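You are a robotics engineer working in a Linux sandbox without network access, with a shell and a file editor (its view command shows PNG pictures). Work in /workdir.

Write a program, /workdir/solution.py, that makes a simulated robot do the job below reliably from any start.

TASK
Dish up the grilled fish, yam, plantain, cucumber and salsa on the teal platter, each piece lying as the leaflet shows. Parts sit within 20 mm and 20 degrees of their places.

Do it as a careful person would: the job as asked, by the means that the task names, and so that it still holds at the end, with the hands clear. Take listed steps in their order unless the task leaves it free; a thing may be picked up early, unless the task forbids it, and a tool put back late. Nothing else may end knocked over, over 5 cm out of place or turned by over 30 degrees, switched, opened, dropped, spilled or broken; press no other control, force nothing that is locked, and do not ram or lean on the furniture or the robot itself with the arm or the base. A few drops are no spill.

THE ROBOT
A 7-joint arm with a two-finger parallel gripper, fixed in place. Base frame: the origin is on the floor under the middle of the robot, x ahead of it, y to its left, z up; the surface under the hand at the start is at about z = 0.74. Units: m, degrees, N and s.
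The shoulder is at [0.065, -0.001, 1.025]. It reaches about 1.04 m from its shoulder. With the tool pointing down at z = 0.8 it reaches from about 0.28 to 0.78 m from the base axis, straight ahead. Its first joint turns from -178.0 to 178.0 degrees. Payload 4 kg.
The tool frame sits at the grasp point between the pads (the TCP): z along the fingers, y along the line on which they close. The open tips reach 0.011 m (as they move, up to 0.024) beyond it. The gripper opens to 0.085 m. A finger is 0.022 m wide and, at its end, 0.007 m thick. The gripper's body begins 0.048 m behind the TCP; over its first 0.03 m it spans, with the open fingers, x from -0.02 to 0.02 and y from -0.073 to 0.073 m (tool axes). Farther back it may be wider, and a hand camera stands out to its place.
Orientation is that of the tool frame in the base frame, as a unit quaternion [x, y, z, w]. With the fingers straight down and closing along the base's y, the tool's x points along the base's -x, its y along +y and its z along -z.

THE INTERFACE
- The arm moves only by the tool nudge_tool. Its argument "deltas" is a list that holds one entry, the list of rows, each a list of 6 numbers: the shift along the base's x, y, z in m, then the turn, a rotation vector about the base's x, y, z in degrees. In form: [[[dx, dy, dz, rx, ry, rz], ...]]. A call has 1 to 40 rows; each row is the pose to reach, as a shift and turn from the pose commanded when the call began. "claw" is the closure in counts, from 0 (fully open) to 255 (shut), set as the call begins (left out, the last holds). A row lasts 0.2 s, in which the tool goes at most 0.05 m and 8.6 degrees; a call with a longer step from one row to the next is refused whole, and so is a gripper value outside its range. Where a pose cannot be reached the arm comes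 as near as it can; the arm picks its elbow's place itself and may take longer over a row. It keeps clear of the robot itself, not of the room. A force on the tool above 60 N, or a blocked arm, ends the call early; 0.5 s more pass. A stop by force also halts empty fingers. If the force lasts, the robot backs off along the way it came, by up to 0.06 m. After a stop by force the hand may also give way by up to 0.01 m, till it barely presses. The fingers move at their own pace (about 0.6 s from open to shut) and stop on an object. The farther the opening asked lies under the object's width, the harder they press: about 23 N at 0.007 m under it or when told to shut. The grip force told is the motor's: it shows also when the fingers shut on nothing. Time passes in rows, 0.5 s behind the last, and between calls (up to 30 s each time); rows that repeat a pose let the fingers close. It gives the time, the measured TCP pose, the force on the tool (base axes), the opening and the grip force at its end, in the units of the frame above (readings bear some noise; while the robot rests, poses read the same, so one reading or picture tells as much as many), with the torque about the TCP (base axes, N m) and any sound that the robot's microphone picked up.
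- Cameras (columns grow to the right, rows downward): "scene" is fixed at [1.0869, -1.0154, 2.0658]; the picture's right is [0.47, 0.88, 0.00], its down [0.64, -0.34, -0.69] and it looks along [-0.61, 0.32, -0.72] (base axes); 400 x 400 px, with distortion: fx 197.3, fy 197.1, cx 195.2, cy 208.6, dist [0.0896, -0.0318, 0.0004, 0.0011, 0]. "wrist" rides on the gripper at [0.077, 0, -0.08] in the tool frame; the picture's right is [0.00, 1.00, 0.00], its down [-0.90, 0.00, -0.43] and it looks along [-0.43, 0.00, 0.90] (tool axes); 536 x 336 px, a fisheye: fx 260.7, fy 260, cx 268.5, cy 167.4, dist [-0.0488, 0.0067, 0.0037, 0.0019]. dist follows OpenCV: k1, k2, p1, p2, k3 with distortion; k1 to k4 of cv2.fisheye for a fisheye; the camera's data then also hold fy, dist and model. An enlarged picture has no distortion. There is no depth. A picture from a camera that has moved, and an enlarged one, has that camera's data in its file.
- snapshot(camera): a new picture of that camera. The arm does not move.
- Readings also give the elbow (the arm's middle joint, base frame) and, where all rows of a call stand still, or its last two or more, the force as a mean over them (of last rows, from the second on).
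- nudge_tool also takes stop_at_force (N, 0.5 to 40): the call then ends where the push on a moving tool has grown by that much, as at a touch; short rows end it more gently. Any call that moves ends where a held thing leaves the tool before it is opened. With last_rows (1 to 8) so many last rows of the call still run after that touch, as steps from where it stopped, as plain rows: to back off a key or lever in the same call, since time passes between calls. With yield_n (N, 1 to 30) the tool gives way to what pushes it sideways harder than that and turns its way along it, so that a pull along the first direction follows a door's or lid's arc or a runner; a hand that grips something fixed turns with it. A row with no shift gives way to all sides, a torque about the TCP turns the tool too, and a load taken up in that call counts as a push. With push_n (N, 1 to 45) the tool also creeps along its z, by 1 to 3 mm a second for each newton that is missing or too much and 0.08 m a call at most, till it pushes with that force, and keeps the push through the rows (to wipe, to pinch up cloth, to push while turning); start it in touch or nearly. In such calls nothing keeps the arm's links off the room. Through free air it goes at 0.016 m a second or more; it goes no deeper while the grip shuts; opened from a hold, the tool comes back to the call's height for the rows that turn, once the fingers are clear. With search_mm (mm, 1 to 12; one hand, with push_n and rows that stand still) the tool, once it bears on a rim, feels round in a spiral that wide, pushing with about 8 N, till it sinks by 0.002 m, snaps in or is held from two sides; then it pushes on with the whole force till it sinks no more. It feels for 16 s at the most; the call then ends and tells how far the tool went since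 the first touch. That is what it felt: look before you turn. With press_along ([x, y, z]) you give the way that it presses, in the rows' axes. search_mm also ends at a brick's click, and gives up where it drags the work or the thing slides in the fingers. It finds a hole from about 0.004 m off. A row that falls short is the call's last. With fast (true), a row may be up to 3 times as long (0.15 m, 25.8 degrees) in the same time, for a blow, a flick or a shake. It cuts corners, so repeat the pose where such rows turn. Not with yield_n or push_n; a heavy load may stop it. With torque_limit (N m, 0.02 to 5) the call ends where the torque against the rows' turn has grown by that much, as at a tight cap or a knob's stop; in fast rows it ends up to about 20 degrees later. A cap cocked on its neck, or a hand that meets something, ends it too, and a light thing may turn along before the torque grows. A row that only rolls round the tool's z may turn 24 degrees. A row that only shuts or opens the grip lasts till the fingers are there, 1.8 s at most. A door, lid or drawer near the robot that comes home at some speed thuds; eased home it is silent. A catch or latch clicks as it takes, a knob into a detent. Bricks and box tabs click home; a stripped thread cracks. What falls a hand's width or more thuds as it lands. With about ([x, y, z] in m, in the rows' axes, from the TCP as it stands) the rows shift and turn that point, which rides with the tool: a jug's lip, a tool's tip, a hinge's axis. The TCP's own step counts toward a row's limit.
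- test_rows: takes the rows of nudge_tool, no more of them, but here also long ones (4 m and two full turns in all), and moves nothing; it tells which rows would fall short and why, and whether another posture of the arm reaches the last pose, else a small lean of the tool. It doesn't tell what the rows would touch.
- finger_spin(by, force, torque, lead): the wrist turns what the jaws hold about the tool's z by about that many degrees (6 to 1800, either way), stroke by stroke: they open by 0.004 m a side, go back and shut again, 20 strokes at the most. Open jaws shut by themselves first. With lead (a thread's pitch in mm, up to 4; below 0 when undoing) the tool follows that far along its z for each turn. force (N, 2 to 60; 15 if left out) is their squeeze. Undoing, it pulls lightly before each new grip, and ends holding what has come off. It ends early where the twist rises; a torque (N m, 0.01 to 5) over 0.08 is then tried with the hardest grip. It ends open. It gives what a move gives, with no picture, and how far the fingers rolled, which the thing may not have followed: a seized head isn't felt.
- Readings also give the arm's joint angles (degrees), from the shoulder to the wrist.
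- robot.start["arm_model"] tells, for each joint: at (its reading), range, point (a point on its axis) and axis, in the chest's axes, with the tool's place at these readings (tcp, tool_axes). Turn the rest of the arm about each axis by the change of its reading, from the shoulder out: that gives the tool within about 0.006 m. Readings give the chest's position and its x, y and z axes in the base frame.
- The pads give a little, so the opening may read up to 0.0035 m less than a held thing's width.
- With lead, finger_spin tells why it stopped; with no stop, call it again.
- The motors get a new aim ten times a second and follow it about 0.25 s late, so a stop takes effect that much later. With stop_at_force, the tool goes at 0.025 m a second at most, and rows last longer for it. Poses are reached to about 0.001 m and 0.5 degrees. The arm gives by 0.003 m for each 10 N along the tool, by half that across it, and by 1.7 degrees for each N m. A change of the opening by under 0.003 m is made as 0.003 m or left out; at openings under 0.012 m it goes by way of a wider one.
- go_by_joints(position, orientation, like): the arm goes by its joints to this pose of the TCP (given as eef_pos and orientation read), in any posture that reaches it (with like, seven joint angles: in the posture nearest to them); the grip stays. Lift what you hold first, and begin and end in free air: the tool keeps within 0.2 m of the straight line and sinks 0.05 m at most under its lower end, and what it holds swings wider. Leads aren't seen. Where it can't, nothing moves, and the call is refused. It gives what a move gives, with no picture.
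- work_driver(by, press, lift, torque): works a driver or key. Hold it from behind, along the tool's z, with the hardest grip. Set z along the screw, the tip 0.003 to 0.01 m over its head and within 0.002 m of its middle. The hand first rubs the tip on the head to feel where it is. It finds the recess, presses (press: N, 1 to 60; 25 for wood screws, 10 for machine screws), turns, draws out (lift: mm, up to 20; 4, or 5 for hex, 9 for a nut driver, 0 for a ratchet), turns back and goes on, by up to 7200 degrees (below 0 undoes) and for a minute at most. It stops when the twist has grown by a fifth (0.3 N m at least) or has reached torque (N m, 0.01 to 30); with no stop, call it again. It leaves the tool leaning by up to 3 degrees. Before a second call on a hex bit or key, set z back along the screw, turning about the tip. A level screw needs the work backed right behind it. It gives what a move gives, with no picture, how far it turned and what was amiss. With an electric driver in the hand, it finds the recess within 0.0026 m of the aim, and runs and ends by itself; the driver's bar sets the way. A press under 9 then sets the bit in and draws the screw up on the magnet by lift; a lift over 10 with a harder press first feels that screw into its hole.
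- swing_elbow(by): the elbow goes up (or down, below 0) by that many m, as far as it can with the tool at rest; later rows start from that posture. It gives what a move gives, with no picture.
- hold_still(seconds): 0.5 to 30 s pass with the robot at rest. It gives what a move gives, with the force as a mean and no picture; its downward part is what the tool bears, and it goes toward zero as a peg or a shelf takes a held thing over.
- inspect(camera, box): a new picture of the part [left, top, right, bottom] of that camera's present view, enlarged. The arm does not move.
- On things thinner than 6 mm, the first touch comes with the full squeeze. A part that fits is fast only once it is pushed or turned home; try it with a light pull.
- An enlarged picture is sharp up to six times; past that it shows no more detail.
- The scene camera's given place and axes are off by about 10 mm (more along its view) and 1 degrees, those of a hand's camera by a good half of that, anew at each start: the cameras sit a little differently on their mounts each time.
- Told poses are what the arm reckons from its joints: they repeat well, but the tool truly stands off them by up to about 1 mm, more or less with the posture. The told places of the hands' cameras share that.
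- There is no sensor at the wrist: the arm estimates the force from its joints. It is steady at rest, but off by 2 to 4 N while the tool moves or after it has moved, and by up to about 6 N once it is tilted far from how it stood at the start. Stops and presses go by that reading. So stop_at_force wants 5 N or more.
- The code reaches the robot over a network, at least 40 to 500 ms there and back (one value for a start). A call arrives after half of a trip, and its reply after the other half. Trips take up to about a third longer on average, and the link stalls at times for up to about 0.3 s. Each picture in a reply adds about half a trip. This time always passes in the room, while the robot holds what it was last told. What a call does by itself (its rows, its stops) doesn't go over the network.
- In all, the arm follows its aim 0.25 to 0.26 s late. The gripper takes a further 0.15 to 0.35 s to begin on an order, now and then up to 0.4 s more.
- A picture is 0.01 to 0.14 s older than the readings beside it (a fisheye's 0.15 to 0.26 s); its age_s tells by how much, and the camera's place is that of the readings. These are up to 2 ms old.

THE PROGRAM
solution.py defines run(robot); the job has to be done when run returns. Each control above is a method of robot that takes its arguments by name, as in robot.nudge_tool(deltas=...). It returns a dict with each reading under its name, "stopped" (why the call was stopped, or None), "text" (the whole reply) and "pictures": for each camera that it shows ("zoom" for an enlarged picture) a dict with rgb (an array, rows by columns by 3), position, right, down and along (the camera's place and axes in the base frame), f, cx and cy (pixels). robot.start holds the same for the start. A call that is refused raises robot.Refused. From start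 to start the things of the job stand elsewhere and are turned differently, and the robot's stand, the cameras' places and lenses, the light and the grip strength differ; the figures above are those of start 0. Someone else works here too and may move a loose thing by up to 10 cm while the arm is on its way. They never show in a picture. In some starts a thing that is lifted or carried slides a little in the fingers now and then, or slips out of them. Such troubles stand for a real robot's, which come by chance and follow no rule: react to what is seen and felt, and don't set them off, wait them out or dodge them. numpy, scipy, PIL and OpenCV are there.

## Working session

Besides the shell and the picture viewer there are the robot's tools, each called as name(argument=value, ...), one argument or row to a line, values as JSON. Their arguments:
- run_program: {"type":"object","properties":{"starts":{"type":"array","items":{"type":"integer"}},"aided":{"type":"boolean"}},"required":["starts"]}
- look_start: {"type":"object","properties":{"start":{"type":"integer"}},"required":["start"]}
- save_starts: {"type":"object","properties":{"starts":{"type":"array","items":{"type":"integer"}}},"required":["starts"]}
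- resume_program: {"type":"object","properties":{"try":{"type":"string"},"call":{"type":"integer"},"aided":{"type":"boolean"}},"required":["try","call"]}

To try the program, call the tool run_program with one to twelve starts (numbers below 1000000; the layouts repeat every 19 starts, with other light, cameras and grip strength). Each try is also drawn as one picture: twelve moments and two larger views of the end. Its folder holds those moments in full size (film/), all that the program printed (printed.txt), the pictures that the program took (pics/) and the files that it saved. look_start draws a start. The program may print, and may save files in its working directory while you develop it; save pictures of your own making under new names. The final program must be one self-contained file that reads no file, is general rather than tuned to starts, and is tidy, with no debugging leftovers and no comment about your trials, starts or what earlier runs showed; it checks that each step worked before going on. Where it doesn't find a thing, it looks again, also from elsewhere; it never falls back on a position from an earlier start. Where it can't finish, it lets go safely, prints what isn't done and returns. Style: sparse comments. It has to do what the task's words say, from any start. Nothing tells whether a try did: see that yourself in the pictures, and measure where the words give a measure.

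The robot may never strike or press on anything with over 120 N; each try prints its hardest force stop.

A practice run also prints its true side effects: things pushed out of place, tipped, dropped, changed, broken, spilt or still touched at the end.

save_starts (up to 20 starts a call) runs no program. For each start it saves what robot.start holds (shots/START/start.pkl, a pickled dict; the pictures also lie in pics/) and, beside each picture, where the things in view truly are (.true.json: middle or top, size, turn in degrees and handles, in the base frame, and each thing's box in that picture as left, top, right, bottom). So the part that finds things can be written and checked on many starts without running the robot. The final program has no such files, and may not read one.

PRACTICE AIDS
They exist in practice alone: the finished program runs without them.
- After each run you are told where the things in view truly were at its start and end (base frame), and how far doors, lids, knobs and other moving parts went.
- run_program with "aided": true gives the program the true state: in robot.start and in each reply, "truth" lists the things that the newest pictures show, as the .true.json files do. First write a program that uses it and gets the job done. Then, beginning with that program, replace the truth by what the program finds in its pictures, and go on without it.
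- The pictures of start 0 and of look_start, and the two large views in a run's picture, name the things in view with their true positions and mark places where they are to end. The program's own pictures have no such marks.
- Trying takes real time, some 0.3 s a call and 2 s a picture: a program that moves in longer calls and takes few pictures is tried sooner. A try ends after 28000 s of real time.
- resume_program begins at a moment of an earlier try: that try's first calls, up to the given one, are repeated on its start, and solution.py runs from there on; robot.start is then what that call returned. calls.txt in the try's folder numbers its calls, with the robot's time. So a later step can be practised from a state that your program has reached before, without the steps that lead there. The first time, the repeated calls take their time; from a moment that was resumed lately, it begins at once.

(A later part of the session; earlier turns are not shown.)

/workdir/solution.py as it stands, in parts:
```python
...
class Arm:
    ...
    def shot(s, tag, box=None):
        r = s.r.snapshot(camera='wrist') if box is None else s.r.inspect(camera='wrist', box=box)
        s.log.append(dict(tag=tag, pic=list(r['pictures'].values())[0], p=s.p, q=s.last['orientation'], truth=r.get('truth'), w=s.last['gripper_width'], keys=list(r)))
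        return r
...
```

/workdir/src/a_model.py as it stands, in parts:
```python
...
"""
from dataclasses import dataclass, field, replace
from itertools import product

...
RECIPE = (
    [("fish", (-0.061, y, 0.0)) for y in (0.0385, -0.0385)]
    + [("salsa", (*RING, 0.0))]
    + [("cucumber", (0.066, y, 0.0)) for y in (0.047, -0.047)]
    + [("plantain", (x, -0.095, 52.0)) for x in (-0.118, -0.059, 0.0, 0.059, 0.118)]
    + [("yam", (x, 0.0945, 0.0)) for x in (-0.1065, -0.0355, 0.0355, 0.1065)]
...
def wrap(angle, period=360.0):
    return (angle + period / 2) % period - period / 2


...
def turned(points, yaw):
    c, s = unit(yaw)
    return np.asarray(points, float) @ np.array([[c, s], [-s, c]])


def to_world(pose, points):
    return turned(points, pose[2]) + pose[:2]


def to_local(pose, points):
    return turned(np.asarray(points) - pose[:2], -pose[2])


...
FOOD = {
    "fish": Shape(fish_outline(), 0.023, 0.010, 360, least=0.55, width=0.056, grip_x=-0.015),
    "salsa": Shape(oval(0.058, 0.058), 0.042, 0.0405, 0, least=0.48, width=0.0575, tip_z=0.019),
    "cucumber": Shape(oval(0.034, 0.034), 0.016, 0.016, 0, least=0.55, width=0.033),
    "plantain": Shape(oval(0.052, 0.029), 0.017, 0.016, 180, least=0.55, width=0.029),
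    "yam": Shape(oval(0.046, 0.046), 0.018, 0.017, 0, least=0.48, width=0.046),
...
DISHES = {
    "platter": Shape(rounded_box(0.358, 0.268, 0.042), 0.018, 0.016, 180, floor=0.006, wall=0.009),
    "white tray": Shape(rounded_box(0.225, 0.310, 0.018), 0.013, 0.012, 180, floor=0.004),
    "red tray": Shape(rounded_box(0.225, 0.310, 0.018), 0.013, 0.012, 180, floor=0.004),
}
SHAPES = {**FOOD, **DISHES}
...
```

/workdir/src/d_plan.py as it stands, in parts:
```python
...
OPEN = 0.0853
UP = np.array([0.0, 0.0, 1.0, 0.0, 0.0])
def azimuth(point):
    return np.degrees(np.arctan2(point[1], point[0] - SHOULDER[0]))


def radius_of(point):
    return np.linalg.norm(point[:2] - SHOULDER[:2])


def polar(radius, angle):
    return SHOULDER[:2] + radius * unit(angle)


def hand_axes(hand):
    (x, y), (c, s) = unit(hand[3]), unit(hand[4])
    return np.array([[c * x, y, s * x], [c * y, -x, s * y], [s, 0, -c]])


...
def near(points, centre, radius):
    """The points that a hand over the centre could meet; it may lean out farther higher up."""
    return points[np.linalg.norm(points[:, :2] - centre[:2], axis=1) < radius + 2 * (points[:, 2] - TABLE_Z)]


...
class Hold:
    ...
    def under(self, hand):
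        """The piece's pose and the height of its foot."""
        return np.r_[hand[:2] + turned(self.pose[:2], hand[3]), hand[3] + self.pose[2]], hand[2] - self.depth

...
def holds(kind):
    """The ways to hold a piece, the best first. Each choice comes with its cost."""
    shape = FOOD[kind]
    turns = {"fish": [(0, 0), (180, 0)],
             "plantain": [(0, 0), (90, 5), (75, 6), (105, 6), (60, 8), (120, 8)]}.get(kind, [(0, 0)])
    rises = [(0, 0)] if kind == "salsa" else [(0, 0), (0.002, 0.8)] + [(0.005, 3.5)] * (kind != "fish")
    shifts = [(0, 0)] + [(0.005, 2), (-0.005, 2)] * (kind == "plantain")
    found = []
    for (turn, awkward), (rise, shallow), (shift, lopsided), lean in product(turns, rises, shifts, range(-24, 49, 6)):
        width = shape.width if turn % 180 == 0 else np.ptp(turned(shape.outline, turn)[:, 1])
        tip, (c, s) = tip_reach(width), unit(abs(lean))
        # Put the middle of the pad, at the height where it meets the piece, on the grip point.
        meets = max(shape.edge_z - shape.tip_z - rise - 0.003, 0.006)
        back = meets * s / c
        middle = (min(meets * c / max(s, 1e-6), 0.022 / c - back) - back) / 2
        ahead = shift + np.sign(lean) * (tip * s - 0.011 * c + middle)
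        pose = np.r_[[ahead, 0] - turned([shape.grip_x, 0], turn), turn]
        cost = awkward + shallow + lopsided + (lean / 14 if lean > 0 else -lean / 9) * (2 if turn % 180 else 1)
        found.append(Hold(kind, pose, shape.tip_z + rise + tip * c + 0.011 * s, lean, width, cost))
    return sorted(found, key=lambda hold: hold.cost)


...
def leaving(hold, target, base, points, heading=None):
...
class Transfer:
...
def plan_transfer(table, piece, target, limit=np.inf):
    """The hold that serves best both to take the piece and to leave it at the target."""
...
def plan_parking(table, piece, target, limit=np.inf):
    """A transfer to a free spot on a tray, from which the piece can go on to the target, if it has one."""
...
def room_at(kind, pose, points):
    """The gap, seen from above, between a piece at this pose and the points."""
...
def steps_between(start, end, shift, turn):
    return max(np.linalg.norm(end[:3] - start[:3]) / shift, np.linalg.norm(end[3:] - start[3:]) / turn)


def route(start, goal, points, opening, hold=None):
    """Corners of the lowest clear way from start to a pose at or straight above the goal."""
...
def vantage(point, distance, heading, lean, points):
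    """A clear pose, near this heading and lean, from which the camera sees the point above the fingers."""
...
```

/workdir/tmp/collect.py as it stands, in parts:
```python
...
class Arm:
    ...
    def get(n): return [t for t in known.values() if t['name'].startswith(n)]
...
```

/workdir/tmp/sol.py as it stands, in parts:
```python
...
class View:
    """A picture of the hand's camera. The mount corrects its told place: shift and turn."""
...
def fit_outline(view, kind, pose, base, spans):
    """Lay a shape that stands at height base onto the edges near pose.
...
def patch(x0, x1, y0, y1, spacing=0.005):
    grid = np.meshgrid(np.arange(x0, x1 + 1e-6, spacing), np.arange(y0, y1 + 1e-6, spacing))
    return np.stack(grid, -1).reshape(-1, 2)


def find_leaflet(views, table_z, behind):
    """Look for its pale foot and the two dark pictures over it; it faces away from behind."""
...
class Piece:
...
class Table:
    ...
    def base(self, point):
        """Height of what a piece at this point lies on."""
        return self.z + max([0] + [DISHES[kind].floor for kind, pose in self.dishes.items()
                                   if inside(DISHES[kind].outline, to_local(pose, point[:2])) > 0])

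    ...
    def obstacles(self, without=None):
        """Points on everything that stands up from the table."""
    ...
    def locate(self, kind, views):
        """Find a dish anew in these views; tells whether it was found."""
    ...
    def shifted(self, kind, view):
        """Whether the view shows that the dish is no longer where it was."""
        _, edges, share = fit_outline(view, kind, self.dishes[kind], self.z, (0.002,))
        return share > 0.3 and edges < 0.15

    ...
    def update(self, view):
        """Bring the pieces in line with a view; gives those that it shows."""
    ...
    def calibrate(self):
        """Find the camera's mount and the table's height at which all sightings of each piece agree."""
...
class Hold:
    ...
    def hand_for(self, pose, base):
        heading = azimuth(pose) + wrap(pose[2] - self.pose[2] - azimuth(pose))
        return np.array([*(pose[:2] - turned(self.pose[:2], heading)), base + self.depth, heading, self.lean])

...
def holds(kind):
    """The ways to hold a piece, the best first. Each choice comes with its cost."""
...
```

View /workdir/tmp/l.png

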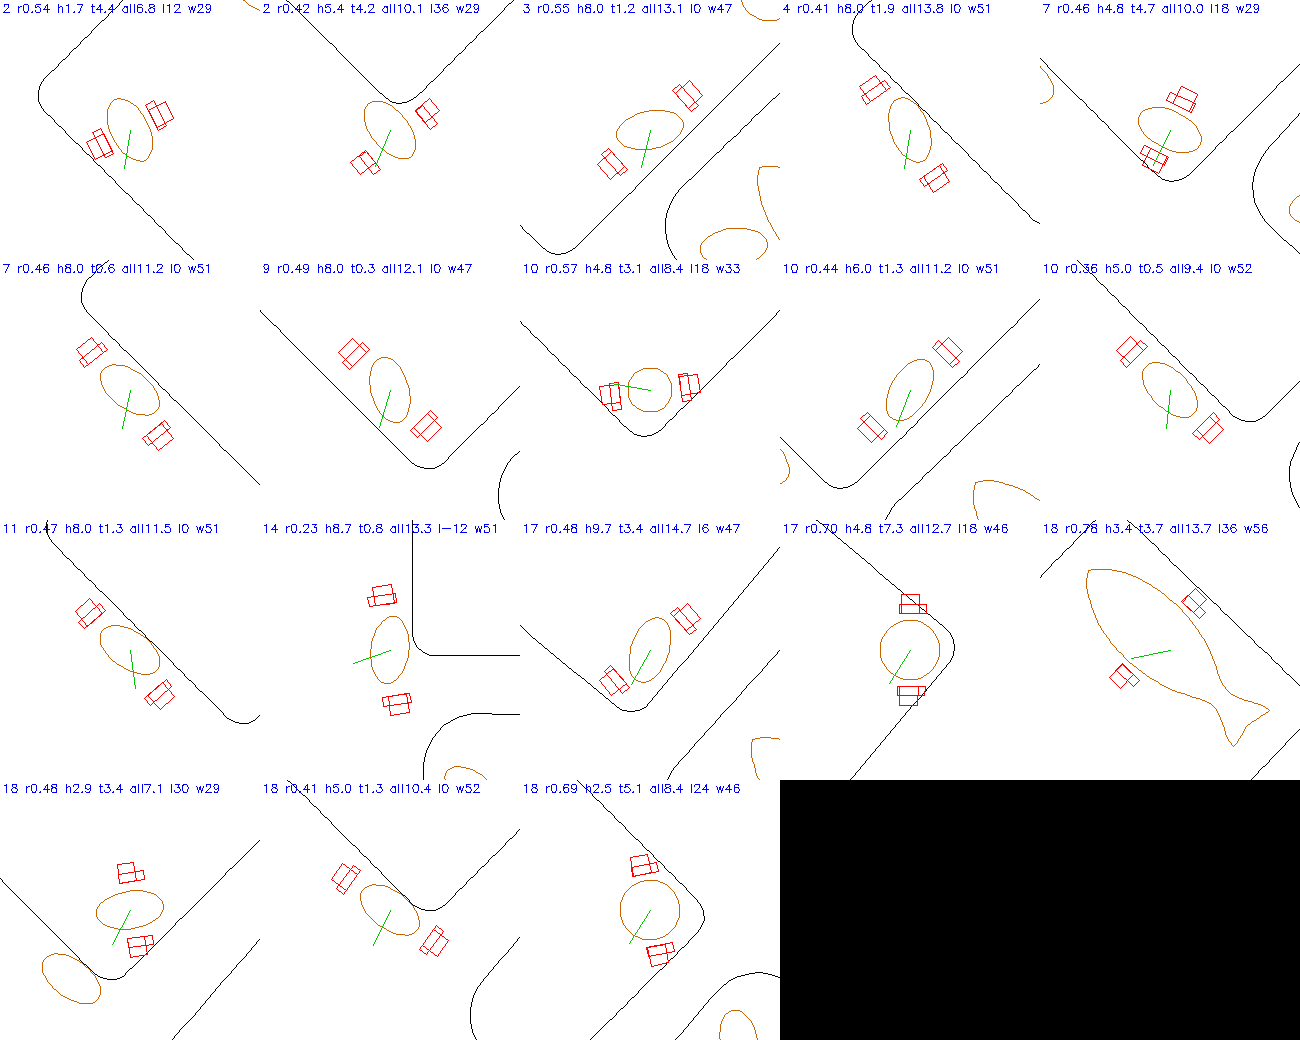

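```bash
cd /workdir; python - <<'E'
s=open('src/d_plan.py').read()
old=s[s.index('    rises = [(0, 0)] if kind'):s.index("    found = []\n    for (turn, awk")]
s=s.replace(old,'''    rises = {"salsa": [(0, 0)], "fish": [(0, 0), (0.002, 0.8)]}.get(
        kind, [(0, 0), (0.002, 0.8), (0.0045, 3), (0.007, 6.5)])
    shifts = [(0, 0)] if kind in ("salsa", "fish") else [(0, 0), (0.005, 2), (-0.005, 2)]
''')
open('src/d_plan.py','w').write(s)
E
cat > src/e_arm.py <<'E'

# ---------------------------------------------------------------- moving

class Setback(Exception):
    """A step didn't work."""


class Arm:
    def __init__(self, robot):
        self.robot = robot
        self.reading = robot.start
        self.commanded = self.at
        self.heading = azimuth(self.at) + self.reading["joint angles"][6]
        self.heading = self.pose[3]

    @property
    def at(self):
        return np.array(self.reading["eef_pos"])

    @property
    def opening(self):
        return self.reading["gripper_width"]

    @property
    def gripping(self):
        return self.reading["gripper_force"] > 2.0

    @property
    def pose(self):
        x, y, z = Rotation.from_quat(self.reading["orientation"]).as_matrix().T
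        heading = np.degrees(np.arctan2(y[0], -y[1]))
        return np.r_[self.at, self.heading + wrap(heading - self.heading), np.degrees(np.arctan2(x[2], -z[2]))]

    def send(self, poses, **options):
        """One call through these poses; tells whether it ran to its end."""
        back = Rotation.from_quat(self.reading["orientation"]).inv()
        rows = [[*(pose[:3] - self.commanded), *(Rotation.from_matrix(hand_axes(pose)) * back).as_rotvec(degrees=True)]
                for pose in poses]
        self.reading = self.robot.nudge_tool(deltas=[np.round(rows, 5).tolist()], **options)
        self.heading = self.pose[3]
        arrived = not self.reading["stopped"] and np.linalg.norm(self.at - poses[-1][:3]) < 0.006
        self.commanded = 0.7 * poses[-1][:3] + 0.3 * self.at if arrived else self.at
        return arrived

    def move(self, corners, step=0.04, opening=None):
        """Go through the corners, easing in and out, and come to rest at the last."""
        options = {} if opening is None else {"claw": claw_for(opening)}
        poses = [self.pose]
        for corner in corners:
            start, steps = poses[-1], steps_between(poses[-1], corner, step, 170 * step)
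            if steps > 0.05 or len(poses) == 1:
                count = int(np.ceil(steps)) + 2
                shares = np.cumsum(np.minimum(np.minimum(np.arange(count) + 1, count - np.arange(count)), 3))
                poses += [start + (corner - start) * share / shares[-1] for share in shares] + [corner]
        poses = poses[1:] + [corners[-1]]
        while poses:
            count = min(sum(1 for _ in takewhile(lambda pose: abs(pose[3] - self.heading) < 160, poses)), 40)
            if not self.send(poses[:count], **options):
                raise Setback(f"the arm stopped short ({self.reading['stopped']})")
            poses = poses[count:]

    def lower(self, goal, allowance):
        """Go gently down to the goal; tells whether nothing was in the way before the last allowance."""
        met = np.inf
        for _ in range(3):
            start = np.r_[self.at, goal[3:]]
            self.send(np.linspace(start, goal, min(int((start[2] - goal[2]) / 0.0035) + 3, 40))[1:], stop_at_force=6)
            left = self.at[2] - goal[2]
            if left < allowance or abs(left - met) < 0.002:
                break
            met = left
            self.move([self.pose + 0.005 * UP])
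        return left < allowance

    def set_fingers(self, opening):
        self.reading = self.robot.nudge_tool(deltas=[[[0.0] * 6] * 2], claw=claw_for(opening))

    def grip(self, width):
        """Close just far enough to hold a piece of about this width; tells whether one is held."""
        for squeeze in (0.0035, 0.0068, 0.0101):
            self.set_fingers(width - squeeze)
            if self.reading["gripper_force"] > 5.5:
                return True
        return False


def claw_for(opening):
    return int(np.clip(round(255 * (1 - opening / OPEN)), 0, 255))
E
sed -i 's/^from itertools import product/from itertools import product, takewhile/' src/a_model.py
cat > src/f_job.py <<'E'

# ---------------------------------------------------------------- the job

class Cook:
    def __init__(self, robot):
        self.robot = robot
        self.arm = Arm(robot)
        self.table = Table()
        self.hold = None
        self.taken_from = None
        self.expected = len(RECIPE)

    # Getting about and looking

    def travel(self, goal, opening=None, step=0.04):
        """Go to the goal; with a piece in the hand, stop above it."""
        way = route(self.arm.pose, goal, self.table.obstacles(), max(self.arm.opening, opening or 0), self.hold)
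        if way is None:
            raise Setback("no clear way")
        self.arm.move(way if self.hold else way + [goal], 0.03 if self.hold else step, opening)

    def view(self):
        return View(self.robot.snapshot(camera="wrist")["pictures"]["wrist"], self.arm.reading, self.table.mount)

    def view_of(self, point, distance, heading=None, lean=24):
        heading = azimuth(point) if heading is None else heading
        hand = vantage((*point[:2], self.table.z + 0.02), distance, heading, lean, self.table.obstacles())
        if hand is None:
            raise Setback("no place to look from")
        self.travel(hand, None if self.hold else OPEN)
        return self.view()

    def look(self, point, distance, heading=None, lean=24):
        """Look at a place and bring the table up to date; gives the pieces seen."""
        view = self.view_of(point, distance, heading, lean)
        if self.follow_dishes(view):
            view = self.view_of(point, distance, heading, lean)
        return self.table.update(view)

    def follow_dishes(self, view):
        """Find again each dish that this view misses; tells whether there was one."""
        missed = [kind for kind in self.table.dishes if self.table.shifted(kind, view)]
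        for kind in missed:
            self.find_again(kind)
        return bool(missed)

    def find_again(self, kind):
        old = self.table.dishes[kind]
        for distance, turn, lean in ((0.4, 0, 24), (0.45, 50, 12), (0.45, -50, 12), (0.5, 0, 42)):
            view = self.view_of(old, distance, azimuth(old) + turn, lean)
            if self.table.locate(kind, [view]):
                if not self.hold:
                    self.table.update(view)
                return
        if kind == "platter":
            raise Setback("the platter isn't in sight")
        del self.table.dishes[kind]

    def overlook(self, angle):
        self.travel(np.r_[polar(0.49, angle), self.table.z + 0.4, angle, 31], OPEN)
        return self.view()

    def survey(self):
        table = self.table
        self.arm.move([np.r_[self.arm.at[:2], table.z + 0.4, self.arm.pose[3:]]])
        first, views = azimuth(self.arm.at), []
        for turn in (0, -35, 35, -70, 70, -105, 105, -17, 17, -52, 52):
            views.append(self.overlook(np.clip(first + turn, -150, 150)))
            if table.locate("platter", views):
                break
        else:
            raise Setback("the platter isn't in sight")
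        middle = azimuth(table.dishes["platter"])
        for turn in sorted((-36, 0, 40), key=lambda turn: abs(middle + turn - self.arm.heading)):
            views.append(self.overlook(middle + turn))
        self.take_in(views)
        marks = [piece.pose[:2] for piece in table.pieces if 0.35 < radius_of(piece.pose) < 0.7]
        if marks:
            crowd = max(marks, key=lambda mark: np.exp(-np.sum((marks - mark) ** 2, 1) / 0.02).sum())
            for turn, lean in ((-100, 0), (0, 18), (100, 0)):
                views.append(self.view_of(crowd, 0.24, azimuth(crowd) + turn, lean))
                table.update(views[-1])
                table.calibrate()
            self.take_in(views)
        self.find_again("platter")

    def take_in(self, views):
        """Build the table afresh from these views."""
        table = self.table
        for view in views:
            view.aim(table.mount)
        for kind in DISHES:
            table.locate(kind, views)
        leaflet, score = find_leaflet(views, table.z, azimuth(table.dishes["platter"]))
        table.leaflet = leaflet if score > 0.45 else None
        table.pieces = []
        for view in views:
            table.update(view)
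        table.calibrate()

    def search(self):
        """Look around, from near to far, till no piece is missing."""
        table = self.table
        middle = azimuth(table.dishes["platter"])
        places = [self.arm.at, *table.dishes.values()]
        places += [polar(radius, middle + turn) for turn in (25, 50, 75, 0, -25, -50) for radius in (0.4, 0.75)]
        for turn, lean in ((0, 24), (70, 6)):
            for place in places:
                if len(table.pieces) >= len(RECIPE) and all(table.count(kind) >= NEEDED[kind] for kind in FOOD):
                    break
                with suppress(Setback):
                    self.look(place, 0.33, azimuth(place) + turn, lean)
        self.expected = min(len(table.pieces), len(RECIPE))

    # Handling one piece

    def take(self, transfer):
        piece, hold, stance = transfer.piece, transfer.hold, transfer.take
        piece.misses.append(stance.hand)
        self.travel(stance.hand + 0.035 * UP, stance.opening)
        if not self.arm.lower(stance.hand, 0.002):
            raise Setback(f"something lies under the fingers at the {piece.kind}")
        if not self.arm.grip(hold.width):
            self.arm.set_fingers(stance.opening)
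            raise Setback(f"the fingers missed the {piece.kind}")
        self.hold = replace(hold, width=self.arm.opening + 0.001)
        self.taken_from = piece.pose
        self.table.pieces.remove(piece)

    def stance_to_leave(self, target):
        points = near(self.table.obstacles(), target, 0.09)
        stance = leaving(self.hold, target, self.table.base(target), points, self.arm.heading)
        if stance.hand is None:
            raise Setback(f"no room to put the {self.hold.kind} down")
        return stance

    def check_hold(self, view):
        """See how the piece now sits in the hand."""
        hand, kind = self.arm.pose, self.hold.kind
        expected, foot = self.hold.under(hand)
        pose, score, _ = fit_outline(view, kind, expected, foot, (0.01, 0.003, 0.001))
        if score > 0.4:
            self.hold.pose = np.r_[turned(pose[:2] - hand[:2], -hand[3]), pose[2] - hand[3]]

    def leave(self, where):
        """Carry the piece to the pose that where() gives, and put it down there."""
        for _ in range(3):
            self.travel(self.stance_to_leave(where()).hand)
            view = self.view()
            self.check_hold(view)
            if not self.table.shifted("platter", view):
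                break
            self.find_again("platter")
        stance = self.stance_to_leave(where())
        self.travel(stance.hand)
        if not self.arm.gripping:
            raise Setback(f"the {self.hold.kind} slipped out")
        if not self.arm.lower(stance.hand - 0.001 * UP, 0.008):
            raise Setback(f"something lies under the {self.hold.kind}")
        self.let_go(stance.opening)

    def let_go(self, opening):
        pose, _ = self.hold.under(self.arm.pose)
        self.arm.set_fingers(opening)
        self.table.pieces.append(Piece(self.hold.kind, pose))
        self.hold = None
        self.arm.move([self.arm.pose + 0.045 * UP], 0.025)

    def look_below(self, distance=0.22):
        heading, lean = self.arm.pose[3:]
        self.look(self.arm.at, distance, heading, np.clip(lean, 12, 30))

    def recover(self):
        """After a setback: put down what is held, lift the hand and see how things lie."""
        if self.hold and self.arm.gripping:
            with suppress(Setback):
                self.leave(lambda: self.taken_from)
        if self.hold and self.arm.gripping:
            self.arm.lower(np.r_[self.arm.at[:2], self.table.z + self.hold.depth, self.arm.pose[3:]], 0.002)
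            self.let_go(self.hold.width + 0.008)
        self.hold = None
        self.arm.move([self.arm.pose + max(self.table.z + 0.09 - self.arm.at[2], 0) * UP], 0.025)
        self.look_below(0.3)

    # The recipe

    def off_by(self, piece, place):
        """How far a piece is from a place, as a share of what is allowed."""
        slot, period = self.table.slot(place), FOOD[piece.kind].period
        turn = abs(wrap(piece.pose[2] - slot[2], period)) if period else 0
        return max(np.linalg.norm(piece.pose[:2] - slot[:2]) / 0.02, turn / 20)

    def lying_at(self, kind, place, share):
        return [piece for piece in self.table.pieces if piece.kind == kind and self.off_by(piece, place) < share]

    def spare(self, kind):
        placed = [piece for other, place in RECIPE if other == kind for piece in self.lying_at(kind, place, 0.8)]
        return [piece for piece in self.table.pieces if piece.kind == kind and piece not in placed]

    def target(self, kind, place, piece=None):
        """The place, shifted a little if a neighbour is too close; None if it is taken up."""
        slot = self.table.slot(place)
        points = near(self.table.obstacles(without=piece), slot, 0.1)
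        for shift in sorted(patch(-0.006, 0.006, -0.006, 0.006, 0.002), key=np.linalg.norm):
            if room_at(kind, slot + [*shift, 0], points) > 0.003:
                return slot + [*shift, 0]
        return None

    def next_transfer(self, kind, place, pieces):
        """The best step toward having one of these pieces at the place, and whether it gets it there."""
        table, slot = self.table, self.table.slot(place)
        best = Transfer(None, slot, np.inf)
        for piece in pieces:
            target = self.target(kind, place, piece)
            if target is not None:
                best = min(best, plan_transfer(table, piece, target, best.cost), key=lambda plan: plan.cost)
        if best.cost < 10:
            return best, True
        if all(self.target(kind, place, piece) is None for piece in pieces):
            blocker = min(table.pieces, key=lambda other: room_at(kind, slot, to_world(other.pose, FOOD[other.kind].outline))
                          + (other in pieces))
            options = [plan_parking(table, blocker, None)]
        else:
            options = [plan_parking(table, piece, slot, best.cost) for piece in ([best.piece] if best.hold else pieces)]
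        chosen = min([best, *options], key=lambda plan: plan.cost)
        if chosen.hold is None:
            raise Setback(f"no way to take the {kind}")
        return chosen, chosen is best

    def advance(self, kind, place):
        """Move one piece toward filling the place."""
        def choice():
            on_platter = [piece for piece in self.spare(kind) if self.off_by(piece, place) < 3]
            return self.lying_at(kind, place, 0.8) or on_platter or self.spare(kind)

        if len(self.table.pieces) < self.expected or not choice():
            self.search()
        if not choice():
            raise Setback(f"no {kind} in sight")
        transfer, _ = self.next_transfer(kind, place, choice())
        piece = transfer.piece
        if piece not in self.look(piece.pose, 0.19, transfer.take.hand[3], np.clip(transfer.hold.lean, 0, 30)):
            raise Setback(f"the {piece.kind} isn't where it was")
        if self.lying_at(kind, place, 0.35):
            return
        transfer, final = self.next_transfer(kind, place, [piece] if piece in choice() else choice())
        if transfer.piece is not piece:
            return
        self.take(transfer)
        if final:
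            offset = to_local(self.table.dishes["platter"], transfer.target[:2])
            self.leave(lambda: self.table.slot((*offset, place[2])))
        else:
            self.leave(lambda: transfer.target)
        self.look_below()

    def fill(self, kind, place):
        for attempt in range(8):
            if self.lying_at(kind, place, 0.4 if attempt < 3 else 0.7):
                return
            try:
                self.advance(kind, place)
            except Setback as setback:
                print("Trying again:", setback)
                with suppress(Setback):
                    self.recover()

    def undone(self):
        return [(kind, place) for kind, place in RECIPE if not self.lying_at(kind, place, 0.7)]

    def dish_up(self):
        for _ in range(3):
            for kind, place in self.undone():
                self.fill(kind, place)
            self.find_again("platter")
            if not self.undone():
                return

    def withdraw(self):
        if self.hold:
            self.recover()
        self.overlook(azimuth(self.arm.at))


NEEDED = Counter(kind for kind, _ in RECIPE)


def run(robot):
    cook = Cook(robot)
    try:
        cook.survey()
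        cook.dish_up()
    except (Setback, robot.Refused) as trouble:
        print("Stopped:", trouble)
    with suppress(Setback, robot.Refused):
        cook.withdraw()
    missing = Counter(kind for kind, _ in (cook.undone() if "platter" in cook.table.dishes else RECIPE))
    if missing:
        print("Not done:", ", ".join(f"{count} x {kind}" for kind, count in missing.items()), "not in place")
    else:
        print("All pieces lie on the platter as the leaflet shows.")
E
sed -i 's/^from dataclasses import/from collections import Counter\nfrom contextlib import suppress\nfrom dataclasses import/' src/a_model.py
cat > tmp/debug.py <<'E'


# ---- debug harness
import time as _time
np.set_printoptions(precision=4, suppress=True, linewidth=200)
_KIND={'grilled fish':'fish','salsa pot':'salsa','cucumber slice':'cucumber','plantain slice':'plantain','yam slice':'yam','teal platter':'platter','white tray':'white tray','red tray':'red tray'}
_LOG=[]; _S={'truth':[]}
def _wrap(cls,name,after=None,before=None):
    f=getattr(cls,name)
    def g(self,*a,**k):
        b=before(self,*a,**k) if before else None
        r=f(self,*a,**k)
        if after: after(self,r,b,*a,**k)
        return r
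    setattr(cls,name,g)
def _view(self):
    r=self.robot.snapshot(camera='wrist'); _S['truth']=r.get('truth') or []
    v=View(r['pictures']['wrist'],self.arm.reading,self.table.mount); v.n=len(_LOG)
    _LOG.append(dict(pic=r['pictures']['wrist'],p=self.arm.at,q=self.arm.reading['orientation'],w=self.arm.opening,truth=r.get('truth'),mount=self.table.mount,hold=self.hold and self.hold.under(self.arm.pose)+(self.hold.kind,),dishes=dict(self.table.dishes),leaflet=self.table.leaflet,z=self.table.z,tag=''))
    v.truth=_S['truth']; return v
Cook.view=_view
def _err(kind,pose,truth):
    T=[t for t in truth if _KIND.get(t['name'])==kind]
    if not T: return '?'
    t=min(T,key=lambda t:np.linalg.norm(pose[:2]-t['centre'][:2])); per=SHAPES[kind].period
    return '%.0f'%(np.linalg.norm(pose[:2]-t['centre'][:2])*1e3)+('/%.0f'%wrap(pose[2]-t['yaw'],360 if kind=='platter' else per) if per else '')
_wrap(Table,'update',lambda s,r,b,v:print(' view',v.n,'n=%d'%len(s.pieces),' '.join(p.kind[0]+_err(p.kind,p.pose,v.truth) for p in r),*(['GONE']+[p.kind+str(p.pose) for p in b if p not in s.pieces] if any(p not in s.pieces for p in b) else [])),lambda s,v:list(s.pieces))
_wrap(Table,'calibrate',lambda s,r,b:print(' cal',s.mount*1e3,'%.4f'%s.z))
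_wrap(Table,'locate',lambda s,r,b,k,vs:print(' locate',k,r,s.dishes.get(k),r and _err(k,s.dishes[k],sum((v.truth for v in vs),[]))))
def _shift(s,r,b,k,v):
    _,e,sh=fit_outline(v,k,s.dishes[k],s.z,(0.002,))
    if r or (sh>.2 and e<.3): print(' dish',k,v.n,'%.2f %.2f'%(e,sh),r)
_wrap(Table,'shifted',_shift)
_wrap(Cook,'take',lambda s,r,b,t:print(' held w%.4f F%.1f'%(s.arm.opening,s.arm.reading['gripper_force'])),lambda s,t:print('TAKE t=%.0f'%s.arm.reading['time'],t.piece.kind,t.piece.pose,'cost %.1f'%t.cost,'hold',t.hold.pose,t.hold.lean,'%.1f'%t.hold.cost,'hand',t.take.hand,'open %.4f'%t.take.opening))
def _ch(s,r,b,v):
    e,foot=s.hold.under(s.arm.pose); _,sc,sh=fit_outline(v,s.hold.kind,e,foot,(.0005,))
    T=[t for t in v.truth if _KIND.get(t['name'])==s.hold.kind]; t=min(T,key=lambda t:np.linalg.norm(e[:2]-t['centre'][:2])) if T else None
    print(' inhand',v.n,(s.hold.pose-b)*[1e3,1e3,1],'sc %.2f sh %.2f'%(sc,sh),'F%.1f'%s.arm.reading['gripper_force'],'err',_err(s.hold.kind,e,v.truth),t and 'dz %.1f tilt %s'%((t['foot_top_z'][0]-foot)*1e3,t['tilt']))
_wrap(Cook,'check_hold',_ch,lambda s,v:s.hold.pose.copy())
_wrap(Arm,'lower',lambda s,r,b,g,a:print(' lower',r,(s.at-g[:3])*1e3,bool(s.reading['stopped'])))
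def _send(s,r,b,p,**k):
    if not r and not k.get('stop_at_force'): print(' SHORT',s.pose,p[-1],s.reading['joint angles'],s.reading['stopped'])
_wrap(Arm,'send',_send)
_run=run
def run(robot):
    import pickle
    C=[]; init=Cook.__init__
    def i(self,r): init(self,r); C.append(self)
    Cook.__init__=i; t0=_time.process_time()
    try: _run(robot)
    finally: pickle.dump(dict(log=_LOG),open('log.pkl','wb'))
    c=C[0]; print('cpu %.0f'%(_time.process_time()-t0),'off',' '.join(k[0]+'%.0f'%(20*min([c.off_by(p,pl) for p in c.table.pieces if p.kind==k]+[9])) for k,pl in RECIPE))
E
cat > tmp/build.sh <<'E'
#!/bin/sh
cd /workdir; cat src/[a-z]_*.py > solution.py
[ "$1" = final ] || cat tmp/debug.py >> solution.py
python -m pyflakes solution.py 2>/dev/null; python -c "import solution"; rm -rf __pycache__; wc -l solution.py
E
chmod +x tmp/build.sh; tmp/build.sh
```

```text
1260 solution.py
```

run_program(
  starts=[1],
  aided=true,
)

```text
start 1: the program ran to its end; ended at 615 s after 215 calls; force stops 0; side effects: none; picture: runs/011_start1/film.png
truly, at the start (base frame, m): teal platter middle [0.43, 0.302, 0.749], turned -37.0 degrees; grilled fish middle [0.719, 0.13, 0.755], turned -45.0 degrees; grilled fish middle [0.662, 0.073, 0.755], turned -45.0 degrees; yam slice middle [0.221, 0.583, 0.753], turned -82.0 degrees; yam slice middle [0.398, 0.651, 0.749], turned -119.0 degrees; yam slice middle [0.121, 0.676, 0.749], turned -125.0 degrees; yam slice middle [0.261, 0.507, 0.753], turned -31.0 degrees; plantain slice middle [0.113, 0.536, 0.752], turned 45.0 degrees; plantain slice middle [0.17, 0.498, 0.752], turned -42.0 degrees; plantain slice middle [0.201, 0.448, 0.752], turned 45.0 degrees; plantain slice middle [0.077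, 0.46, 0.752], turned -125.0 degrees; plantain slice middle [0.136, 0.415, 0.752], turned -45.0 degrees; cucumber slice middle [0.646, -0.014, 0.752], turned -45.0 degrees; cucumber slice middle [0.615, -0.061, 0.752], turned 97.0 degrees; salsa pot middle [0.537, -0.009, 0.765], turned -22.0 degrees; fish platter leaflet middle [0.676, 0.461, 0.873], turned -46.0 degrees
truly, at the end (base frame, m): teal platter middle [0.43, 0.302, 0.749], turned -37.0 degrees; grilled fish middle [0.358, 0.311, 0.757], turned -38.0 degrees; grilled fish middle [0.404, 0.368, 0.757], turned -34.0 degrees; yam slice middle [0.403, 0.44, 0.755], turned -89.0 degrees; yam slice middle [0.572, 0.316, 0.755], turned -146.0 degrees; yam slice middle [0.459, 0.4, 0.755], turned 158.0 degrees; yam slice middle [0.516, 0.357, 0.755], turned -58.0 degrees; plantain slice middle [0.423, 0.19, 0.754], turned 21.0 degrees; plantain slice middle [0.327, 0.261, 0.754], turned -166.0 degrees; plantain slice middle [0.373, 0.226, 0.754], turned 15.0 degrees; plantain slice middle [0.281, 0.296, 0.754], turned -161.0 degrees; plantain slice middle [0.471, 0.155, 0.754], turned -160.0 degrees; cucumber slice middle [0.511, 0.304, 0.754], turned -130.0 degrees; cucumber slice middle [0.454, 0.224, 0.754], turned 101.0 degrees; salsa pot middle [0.518, 0.235, 0.767], turned -19.0 degrees; fish platter leaflet middle [0.676, 0.461, 0.873], turned -46.0 degrees
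.1138  0.5371  0.7731 45.5509  0.    ] open 0.0490
 lower True [-0.171  -0.4288 -0.763 ] False
 held w0.0289 F11.4
 inhand 35 [-2.1382  1.6365 -5.5092] sc 0.58 sh 0.50 F11.9 err 2/-5 dz -1.8 tilt 1
 lower True [-0.0982 -0.6745  1.537 ] True
 dish white tray 36 0.13 0.23 False
 view 36 n=14 c2 p0/0 c1 p1/1 f2/0 f1/-1
 view 37 n=14 p2/0 y1 y0
TAKE t=432 plantain [  0.1372   0.4162 135.    ] cost 1.8 hold [0. 0. 0.] 0 0.0 hand [  0.1372   0.4162   0.7731 135.       0.    ] open 0.0490
 lower True [ 0.6301  0.5249 -0.163 ] False
 held w0.0289 F11.1
 inhand 38 [-2.2028  1.4001 -4.4074] sc 0.47 sh 0.50 F11.4 err 2/-5 dz -0.5 tilt 0
 lower True [ 0.1631 -0.3015  4.437 ] True
 view 39 n=14 p1/-0 c1 c1 s1 p0/-2 f2/0 f1/-1
 view 40 n=14 y1 y2
TAKE t=469 yam [0.2208 0.5839 0.    ] cost 0.5 hold [0. 0. 0.] 0 0.0 hand [ 0.2208  0.5839  0.7709 70.      0.    ] open 0.0660
 lower True [ 0.3307  0.0396 -0.2435] False
 held w0.0464 F16.0
 inhand 41 [-0.1096  1.9008  0.    ] sc 0.39 sh 0.71 F16.0 err 3 dz -1.4 tilt 1
 lower True [-0.1334  0.008   0.7565] False
 view 42 n=14 y1 c2 y1 f35/179 GONE fish[  0.4053   0.368  325.2783]
 view 43 n=14 y1
TAKE t=503 yam [0.1214 0.6771 0.    ] cost 1.2 hold [0. 0. 0.] 0 0.0 hand [  0.1214   0.6771   0.7669 110.       0.    ] open 0.0660
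 lower True [ 0.1692 -0.2179 -0.1435] False
 held w0.0467 F14.9
 inhand 44 [-1.1006  0.1969  0.    ] sc 0.43 sh 0.68 F15.0 err 1 dz -1.1 tilt 0
 lower True [-0.0202 -0.0658  0.8565] False
 view 45 n=14 y1 c2 s1 y1 f1/0 GONE fish[  0.3754   0.3877 145.1185]
 view 46 n=14 y1 y0
TAKE t=539 yam [0.2611 0.5079 0.    ] cost 1.0 hold [0. 0. 0.] 0 0.0 hand [  0.2611   0.5079   0.7709 100.       0.    ] open 0.0660
 lower True [ 0.1961 -0.1421 -0.3435] False
 held w0.0467 F15.5
 inhand 47 [0. 0. 0.] sc 0.26 sh 0.71 F16.2 err 1 dz -0.9 tilt 1
 lower True [0.3984 0.0963 1.1565] False
 view 48 n=14 y1 c2 c3 y1 f1/-0 y2
 view 49 n=14 y1
TAKE t=572 yam [0.3973 0.6514 0.    ] cost 1.7 hold [0.003 0.    0.   ] 12 0.9 hand [ 0.3958  0.6488  0.7687 60.     12.    ] open 0.0660
 lower True [ 0.1588  0.1589 -0.1479] False
 held w0.0467 F14.7
 inhand 50 [-0.605  -0.4433  0.    ] sc 0.49 sh 0.60 F14.6 err 1 dz -0.9 tilt 1
 lower True [0.493  0.2392 0.7521] True
 view 51 n=14 y1 c2 y1 s1 c3 y2 y2
 locate platter True [  0.4303   0.303  323.0999] 1/0
 view 52 n=14 y1 c3 c2 p1/1 y1 y2 y2 p1/1 p0/-2 p1/-0 s1 p1/-0 f2/0 f1/-0
All pieces lie on the platter as the leaflet shows.
cpu 85 off f3 f2 s1 c4 c1 p4 p2 p1 p4 p5 y2 y2 y1 y2
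```

```bash
cd /workdir; wc -l src/*; head -90 runs/011_start1/printed.txt | cut -c1-190
```

```text
  120 src/a_model.py
  277 src/b_vision.py
  149 src/c_table.py
  273 src/d_plan.py
   88 src/e_arm.py
  301 src/f_job.py
 1208 total
 locate platter True [  0.4313   0.3109 322.3847] 9/-1
 locate platter True [  0.4313   0.3106 322.6153] 9/-0
 locate white tray True [  0.1788   0.5242 134.525 ] 7/-0
 locate red tray True [  0.6493   0.061  134.6115] 7/-0
 view 0 n=8 c10 c11 f8/-0 f7/-0 y9 y10 y7 y9
 view 1 n=8 c11 f9/-1 y8 f7/-1 y10 y6 y10
 view 2 n=9 c7 c8 s8 f7/-0 f7/-0
 view 3 n=14 p9/1 p9/-1 p7/0 p9/-1 p7/-1 y7 y9 y5 y7
 cal [ 4.5983  0.7365 -3.7933  8.3573  1.3822  9.4939] 0.7400
 view 4 n=14 p3/1 y3 p3/1 y3 p3/0 p3/2 p4/-1
 cal [ 4.4369 -1.4022 -4.1536 10.6018  0.8216  9.0815] 0.7401
 view 5 n=14 p1/2 p1/1 p1/0 y1 p1/-1 y1 p1/3
 cal [ 4.0652 -2.4712 -4.0398 12.86   -0.5879  8.4677] 0.7401
 view 6 n=14 p2/0 p1/1 p2/1 p1/2 y1 p2/-2 y1 y0
 cal [ 4.2361 -2.0949 -5.2186 12.651  -1.0445  7.8632] 0.7414
 locate platter True [  0.4307   0.3022 323.4461] 1/0
 locate white tray True [  0.1827   0.5182 134.8835] 1/-0
 locate red tray True [  0.6451   0.0562 135.    ] 1/0
 view 0 n=7 c1 c1 f1/0 f0/-0 y0 y1 y1
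 view 1 n=7 c0 c1 f1/-0 y0 f1/-0 y1 y2
 view 2 n=8 c1 c1 s1 f1/0 f1/-0
 view 3 n=14 p2/1 p2/0 p1/2 p2/-1 p1/-1 y1 y2 y0 y1
 view 4 n=14 p1/1 y2 p1/0 y1 p2/-2 p2/2
 view 5 n=14 p1/2 p2/1 p2/-1 y1 p2/-1 y1 p1/1
 view 6 n=14 p2/0 p2/-1 p2/-1 p1/-0 y1 p2/-1 y1 y0
 cal [ 4.3777 -2.4624 -4.7812 13.1606 -0.6142  7.8274] 0.7409
 locate platter True [  0.4308   0.3028 323.4115] 1/0
 view 7 n=14 c1 c1 p1/-0 s1 p2/-1 f1/-0 p2/0 p2/-1 y1 y1 y1 f1/0
 view 8 n=14 c2 c2 f2/0 f1/-0
TAKE t=94 fish [  0.6633   0.0742 315.4435] cost 4.7 hold [0.015 0.    0.   ] 0 0.0 hand [  0.6526   0.0847   0.769  -44.5565   0.    ] open 0.0660
 lower True [ 0.519   0.3144 -0.2138] False
 held w0.0511 F8.9
 inhand 9 [-1.4441  2.3536 -3.0359] sc 0.47 sh 0.52 F9.0 err 3/-3 dz -3.1 tilt 1
 lower True [-0.5406  0.6097  1.8862] True
 view 10 n=14 f1/-0
 view 11 n=14 c1 f1/-0
TAKE t=130 fish [  0.7198   0.1304 314.8761] cost 9.5 hold [0.0134 0.     0.    ] -6 1.5 hand [  0.7103   0.1399   0.7721 -45.1239  -6.    ] open 0.0700
 lower True [-0.1035 -0.3321  0.0468] False
 held w0.0511 F7.4
 SHORT [  0.7105   0.1395   0.7949 -45.2143  -6.0224] [  0.3481   0.3162   0.7974 -36.5885  -6.    ] [4.5, 67.1, -17.6, 41.1, 11.5, 76.5, -60.3] stopped in row 3: the held thing left the too
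Trying again: the arm stopped short (stopped in row 3: the held thing left the tool; the commanded pose is now the measured one)
 view 12 n=14 c1 c2 s1 f2/-0
 view 13 n=14 c2 c2 f2/-0
TAKE t=153 fish [  0.7197   0.131  316.8815] cost 9.4 hold [0.0184 0.     0.    ] 12 1.7 hand [  0.7062   0.1435   0.7729 -43.1185  12.    ] open 0.0700
 lower True [ 0.4774 -0.4476  0.1395] False
 held w0.0507 F7.7
 inhand 14 [ 1.4369 -1.117   0.9587] sc 0.52 sh 0.57 F8.1 err 1/2 dz -2.7 tilt 2
 lower True [-0.294   0.3917  1.4395] False
 view 15 n=14 f1/-1 f1/0
 view 16 n=14 c2 s1
TAKE t=189 salsa [ 0.5375 -0.0086  0.    ] cost 0.6 hold [0. 0. 0.] 0 0.0 hand [ 0.5375 -0.0086  0.7837 -0.      0.    ] open 0.0775
 lower True [-0.3194  0.2886 -0.3766] False
 held w0.0576 F20.3
 inhand 17 [2.7888 0.5894 0.    ] sc 0.58 sh 0.39 F20.3 err 3 dz -0.8 tilt 1
 lower True [ 0.352  -0.171   1.1234] False
 view 18 n=14 s1
 view 19 n=14 c2 c2
TAKE t=220 cucumber [ 0.6475 -0.0128  0.    ] cost 1.0 hold [0. 0. 0.] 0 0.0 hand [ 0.6475 -0.0128  0.7727 20.      0.    ] open 0.0530
 lower True [-0.0819  0.2051 -0.9881] False
 held w0.0319 F8.5
 inhand 20 [ 1.9305 -0.5793  0.    ] sc 0.65 sh 0.50 F8.8 err 3 dz -4.9 tilt 0
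 lower True [ 0.0573 -0.386   5.0119] True
 view 21 n=14 s1 c1
 view 22 n=14 c2
TAKE t=256 cucumber [ 0.6166 -0.0599  0.    ] cost 0.7 hold [0. 0. 0.] 0 0.0 hand [ 0.6166 -0.0599  0.7727 -0.      0.    ] open 0.0530
 lower True [-0.3042  0.0091  0.1119] False
 held w0.0325 F7.7
 inhand 23 [1.0708 1.19   0.    ] sc 0.79 sh 0.50 F7.2 err 2 dz -1.2 tilt 0
 lower True [ 0.2498 -0.0566  1.2119] False
 view 24 n=14 c2 s1 c1
 view 25 n=14 p1/-2 p1/1 p1/1 p2/-2 p2/-1
TAKE t=290 plantain [ 0.0772  0.4613 55.5926] cost 1.5 hold [0. 0. 0.] 0 0.0 hand [ 0.0772  0.4613  0.7731 55.5926  0.    ] open 0.0490
 lower True [ 0.1359 -0.0282 -0.363 ] False
 held w0.0289 F12.2
 inhand 26 [-2.5112  1.2273 -3.8564] sc 0.46 sh 0.50 F12.1 err 1/-4 dz -0.8 tilt 0
 lower True [-0.3723 -0.113   0.637 ] False
 view 27 n=14 p1/-1 f1/0 p2/0 p2/1 y1
 view 28 n=14 p2/1 p1/-1 p2/-3 p2/-2 y0
TAKE t=325 plantain [  0.1702   0.499  137.2037] cost 2.0 hold [0. 0. 0.] 0 0.0 hand [  0.1702   0.499    0.7731 137.2037   0.    ] open 0.0490
 lower True [ 0.1885 -0.5087 -0.463 ] False
 held w0.0289 F13.0
 inhand 29 [-1.0675  0.8204  2.7546] sc 0.47 sh 0.48 F13.3 err 1/1 dz -0.8 tilt 1
 lower True [-0.4913  0.3914  0.737 ] False
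 view 30 n=14 c2 p1/2 f1/0 p1/-0 f35/179 GONE fish[  0.4046   0.3678 325.438 ]
 view 31 n=14 y2 p1/1 p1/-3 p2/3 f35/179
TAKE t=361 plantain [ 0.2012  0.4494 45.5509] cost 1.7 hold [0. 0. 0.] 0 0.0 hand [ 0.2012  0.4494  0.7731 45.5509  0.    ] open 0.0490
 lower True [-0.0699  0.2749 -0.363 ] False
 held w0.0289 F12.1
 inhand 32 [0. 0. 0.] sc 0.20 sh 0.56 F11.5 err 2/0 dz -1.5 tilt 1
 lower True [ 0.2567 -0.1074  1.237 ] True
```

View /workdir/runs/011_start1/film.png

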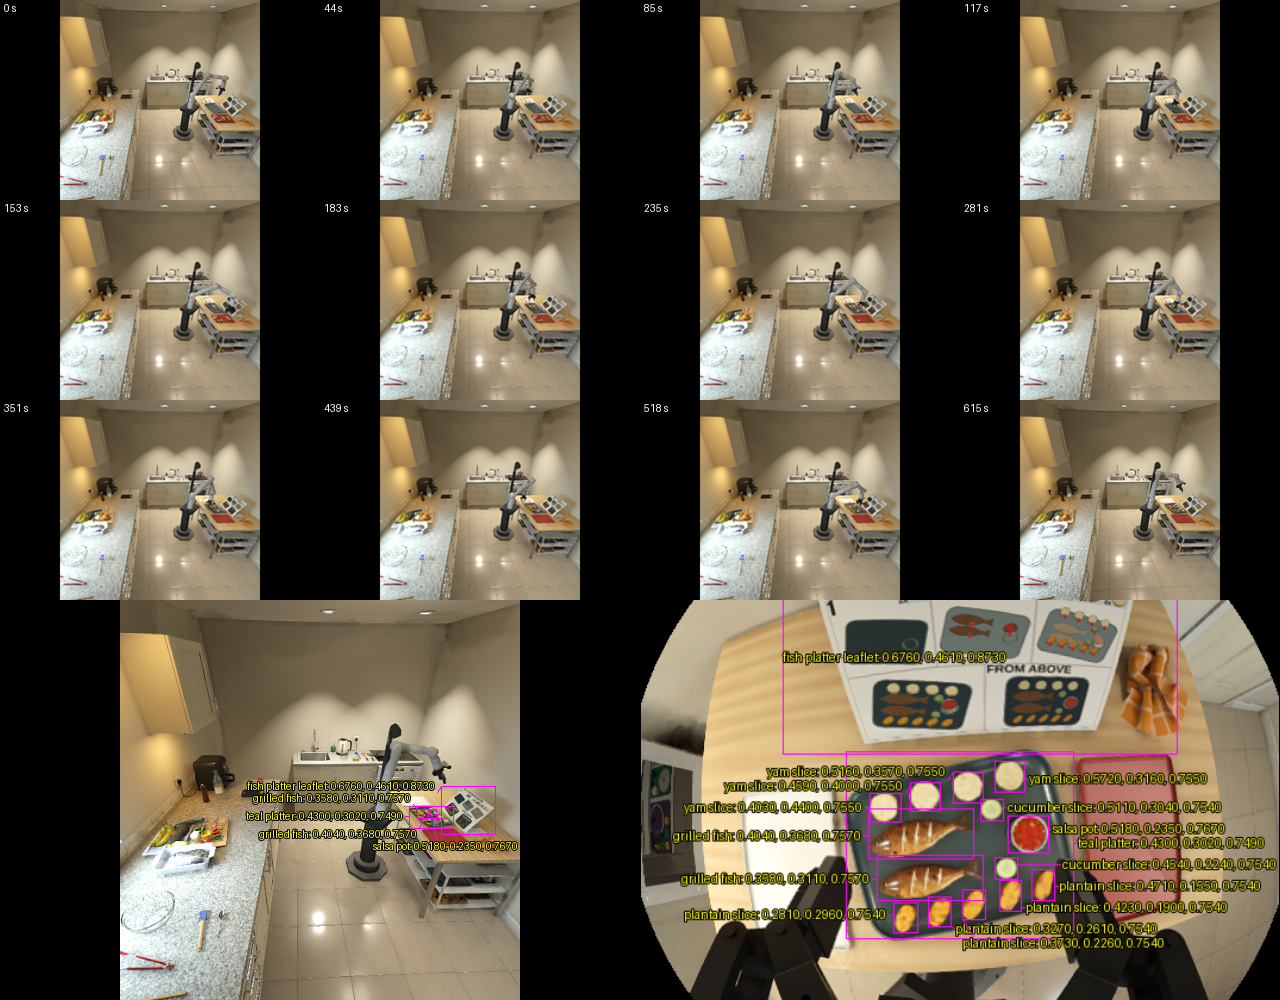

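```bash
cd /workdir; cat src/[a-z]_*.py > solution.py; cat >> solution.py <<'E'

def run(robot):
    a = Arm(robot)
    a.move([a.pose + 0.1 * UP])
    for kind, pose in (('fish', (0.662, 0.073, -45)), ('cucumber', (0.646, -0.014, -45)), ('yam', (0.261, 0.507, 60))):
        h = holds(kind)[0]; hand = h.hand_for(np.array(pose, float), 0.744)
        a.move([np.r_[a.at[:2], 0.9, a.pose[3:]], hand + 0.12 * UP, hand + 0.03 * UP], opening=h.width + 0.012); a.lower(hand, 0.002)
        for rep in range(2):
            out = []
            for w in h.width - np.array([-0.003, 0.0005, 0.0037, 0.0069, 0.0101, 0.0133, 0.0165, 0.03]):
                a.set_fingers(w); out.append('%.1f>%.1f@%.1f' % (w * 1e3, a.opening * 1e3, a.reading['gripper_force']))
            robot.hold_still(seconds=3)
            print(kind, ' '.join(out)); a.set_fingers(h.width + 0.012)
    a.move([a.pose + 0.15 * UP])
E
```

```text
(no output)
```

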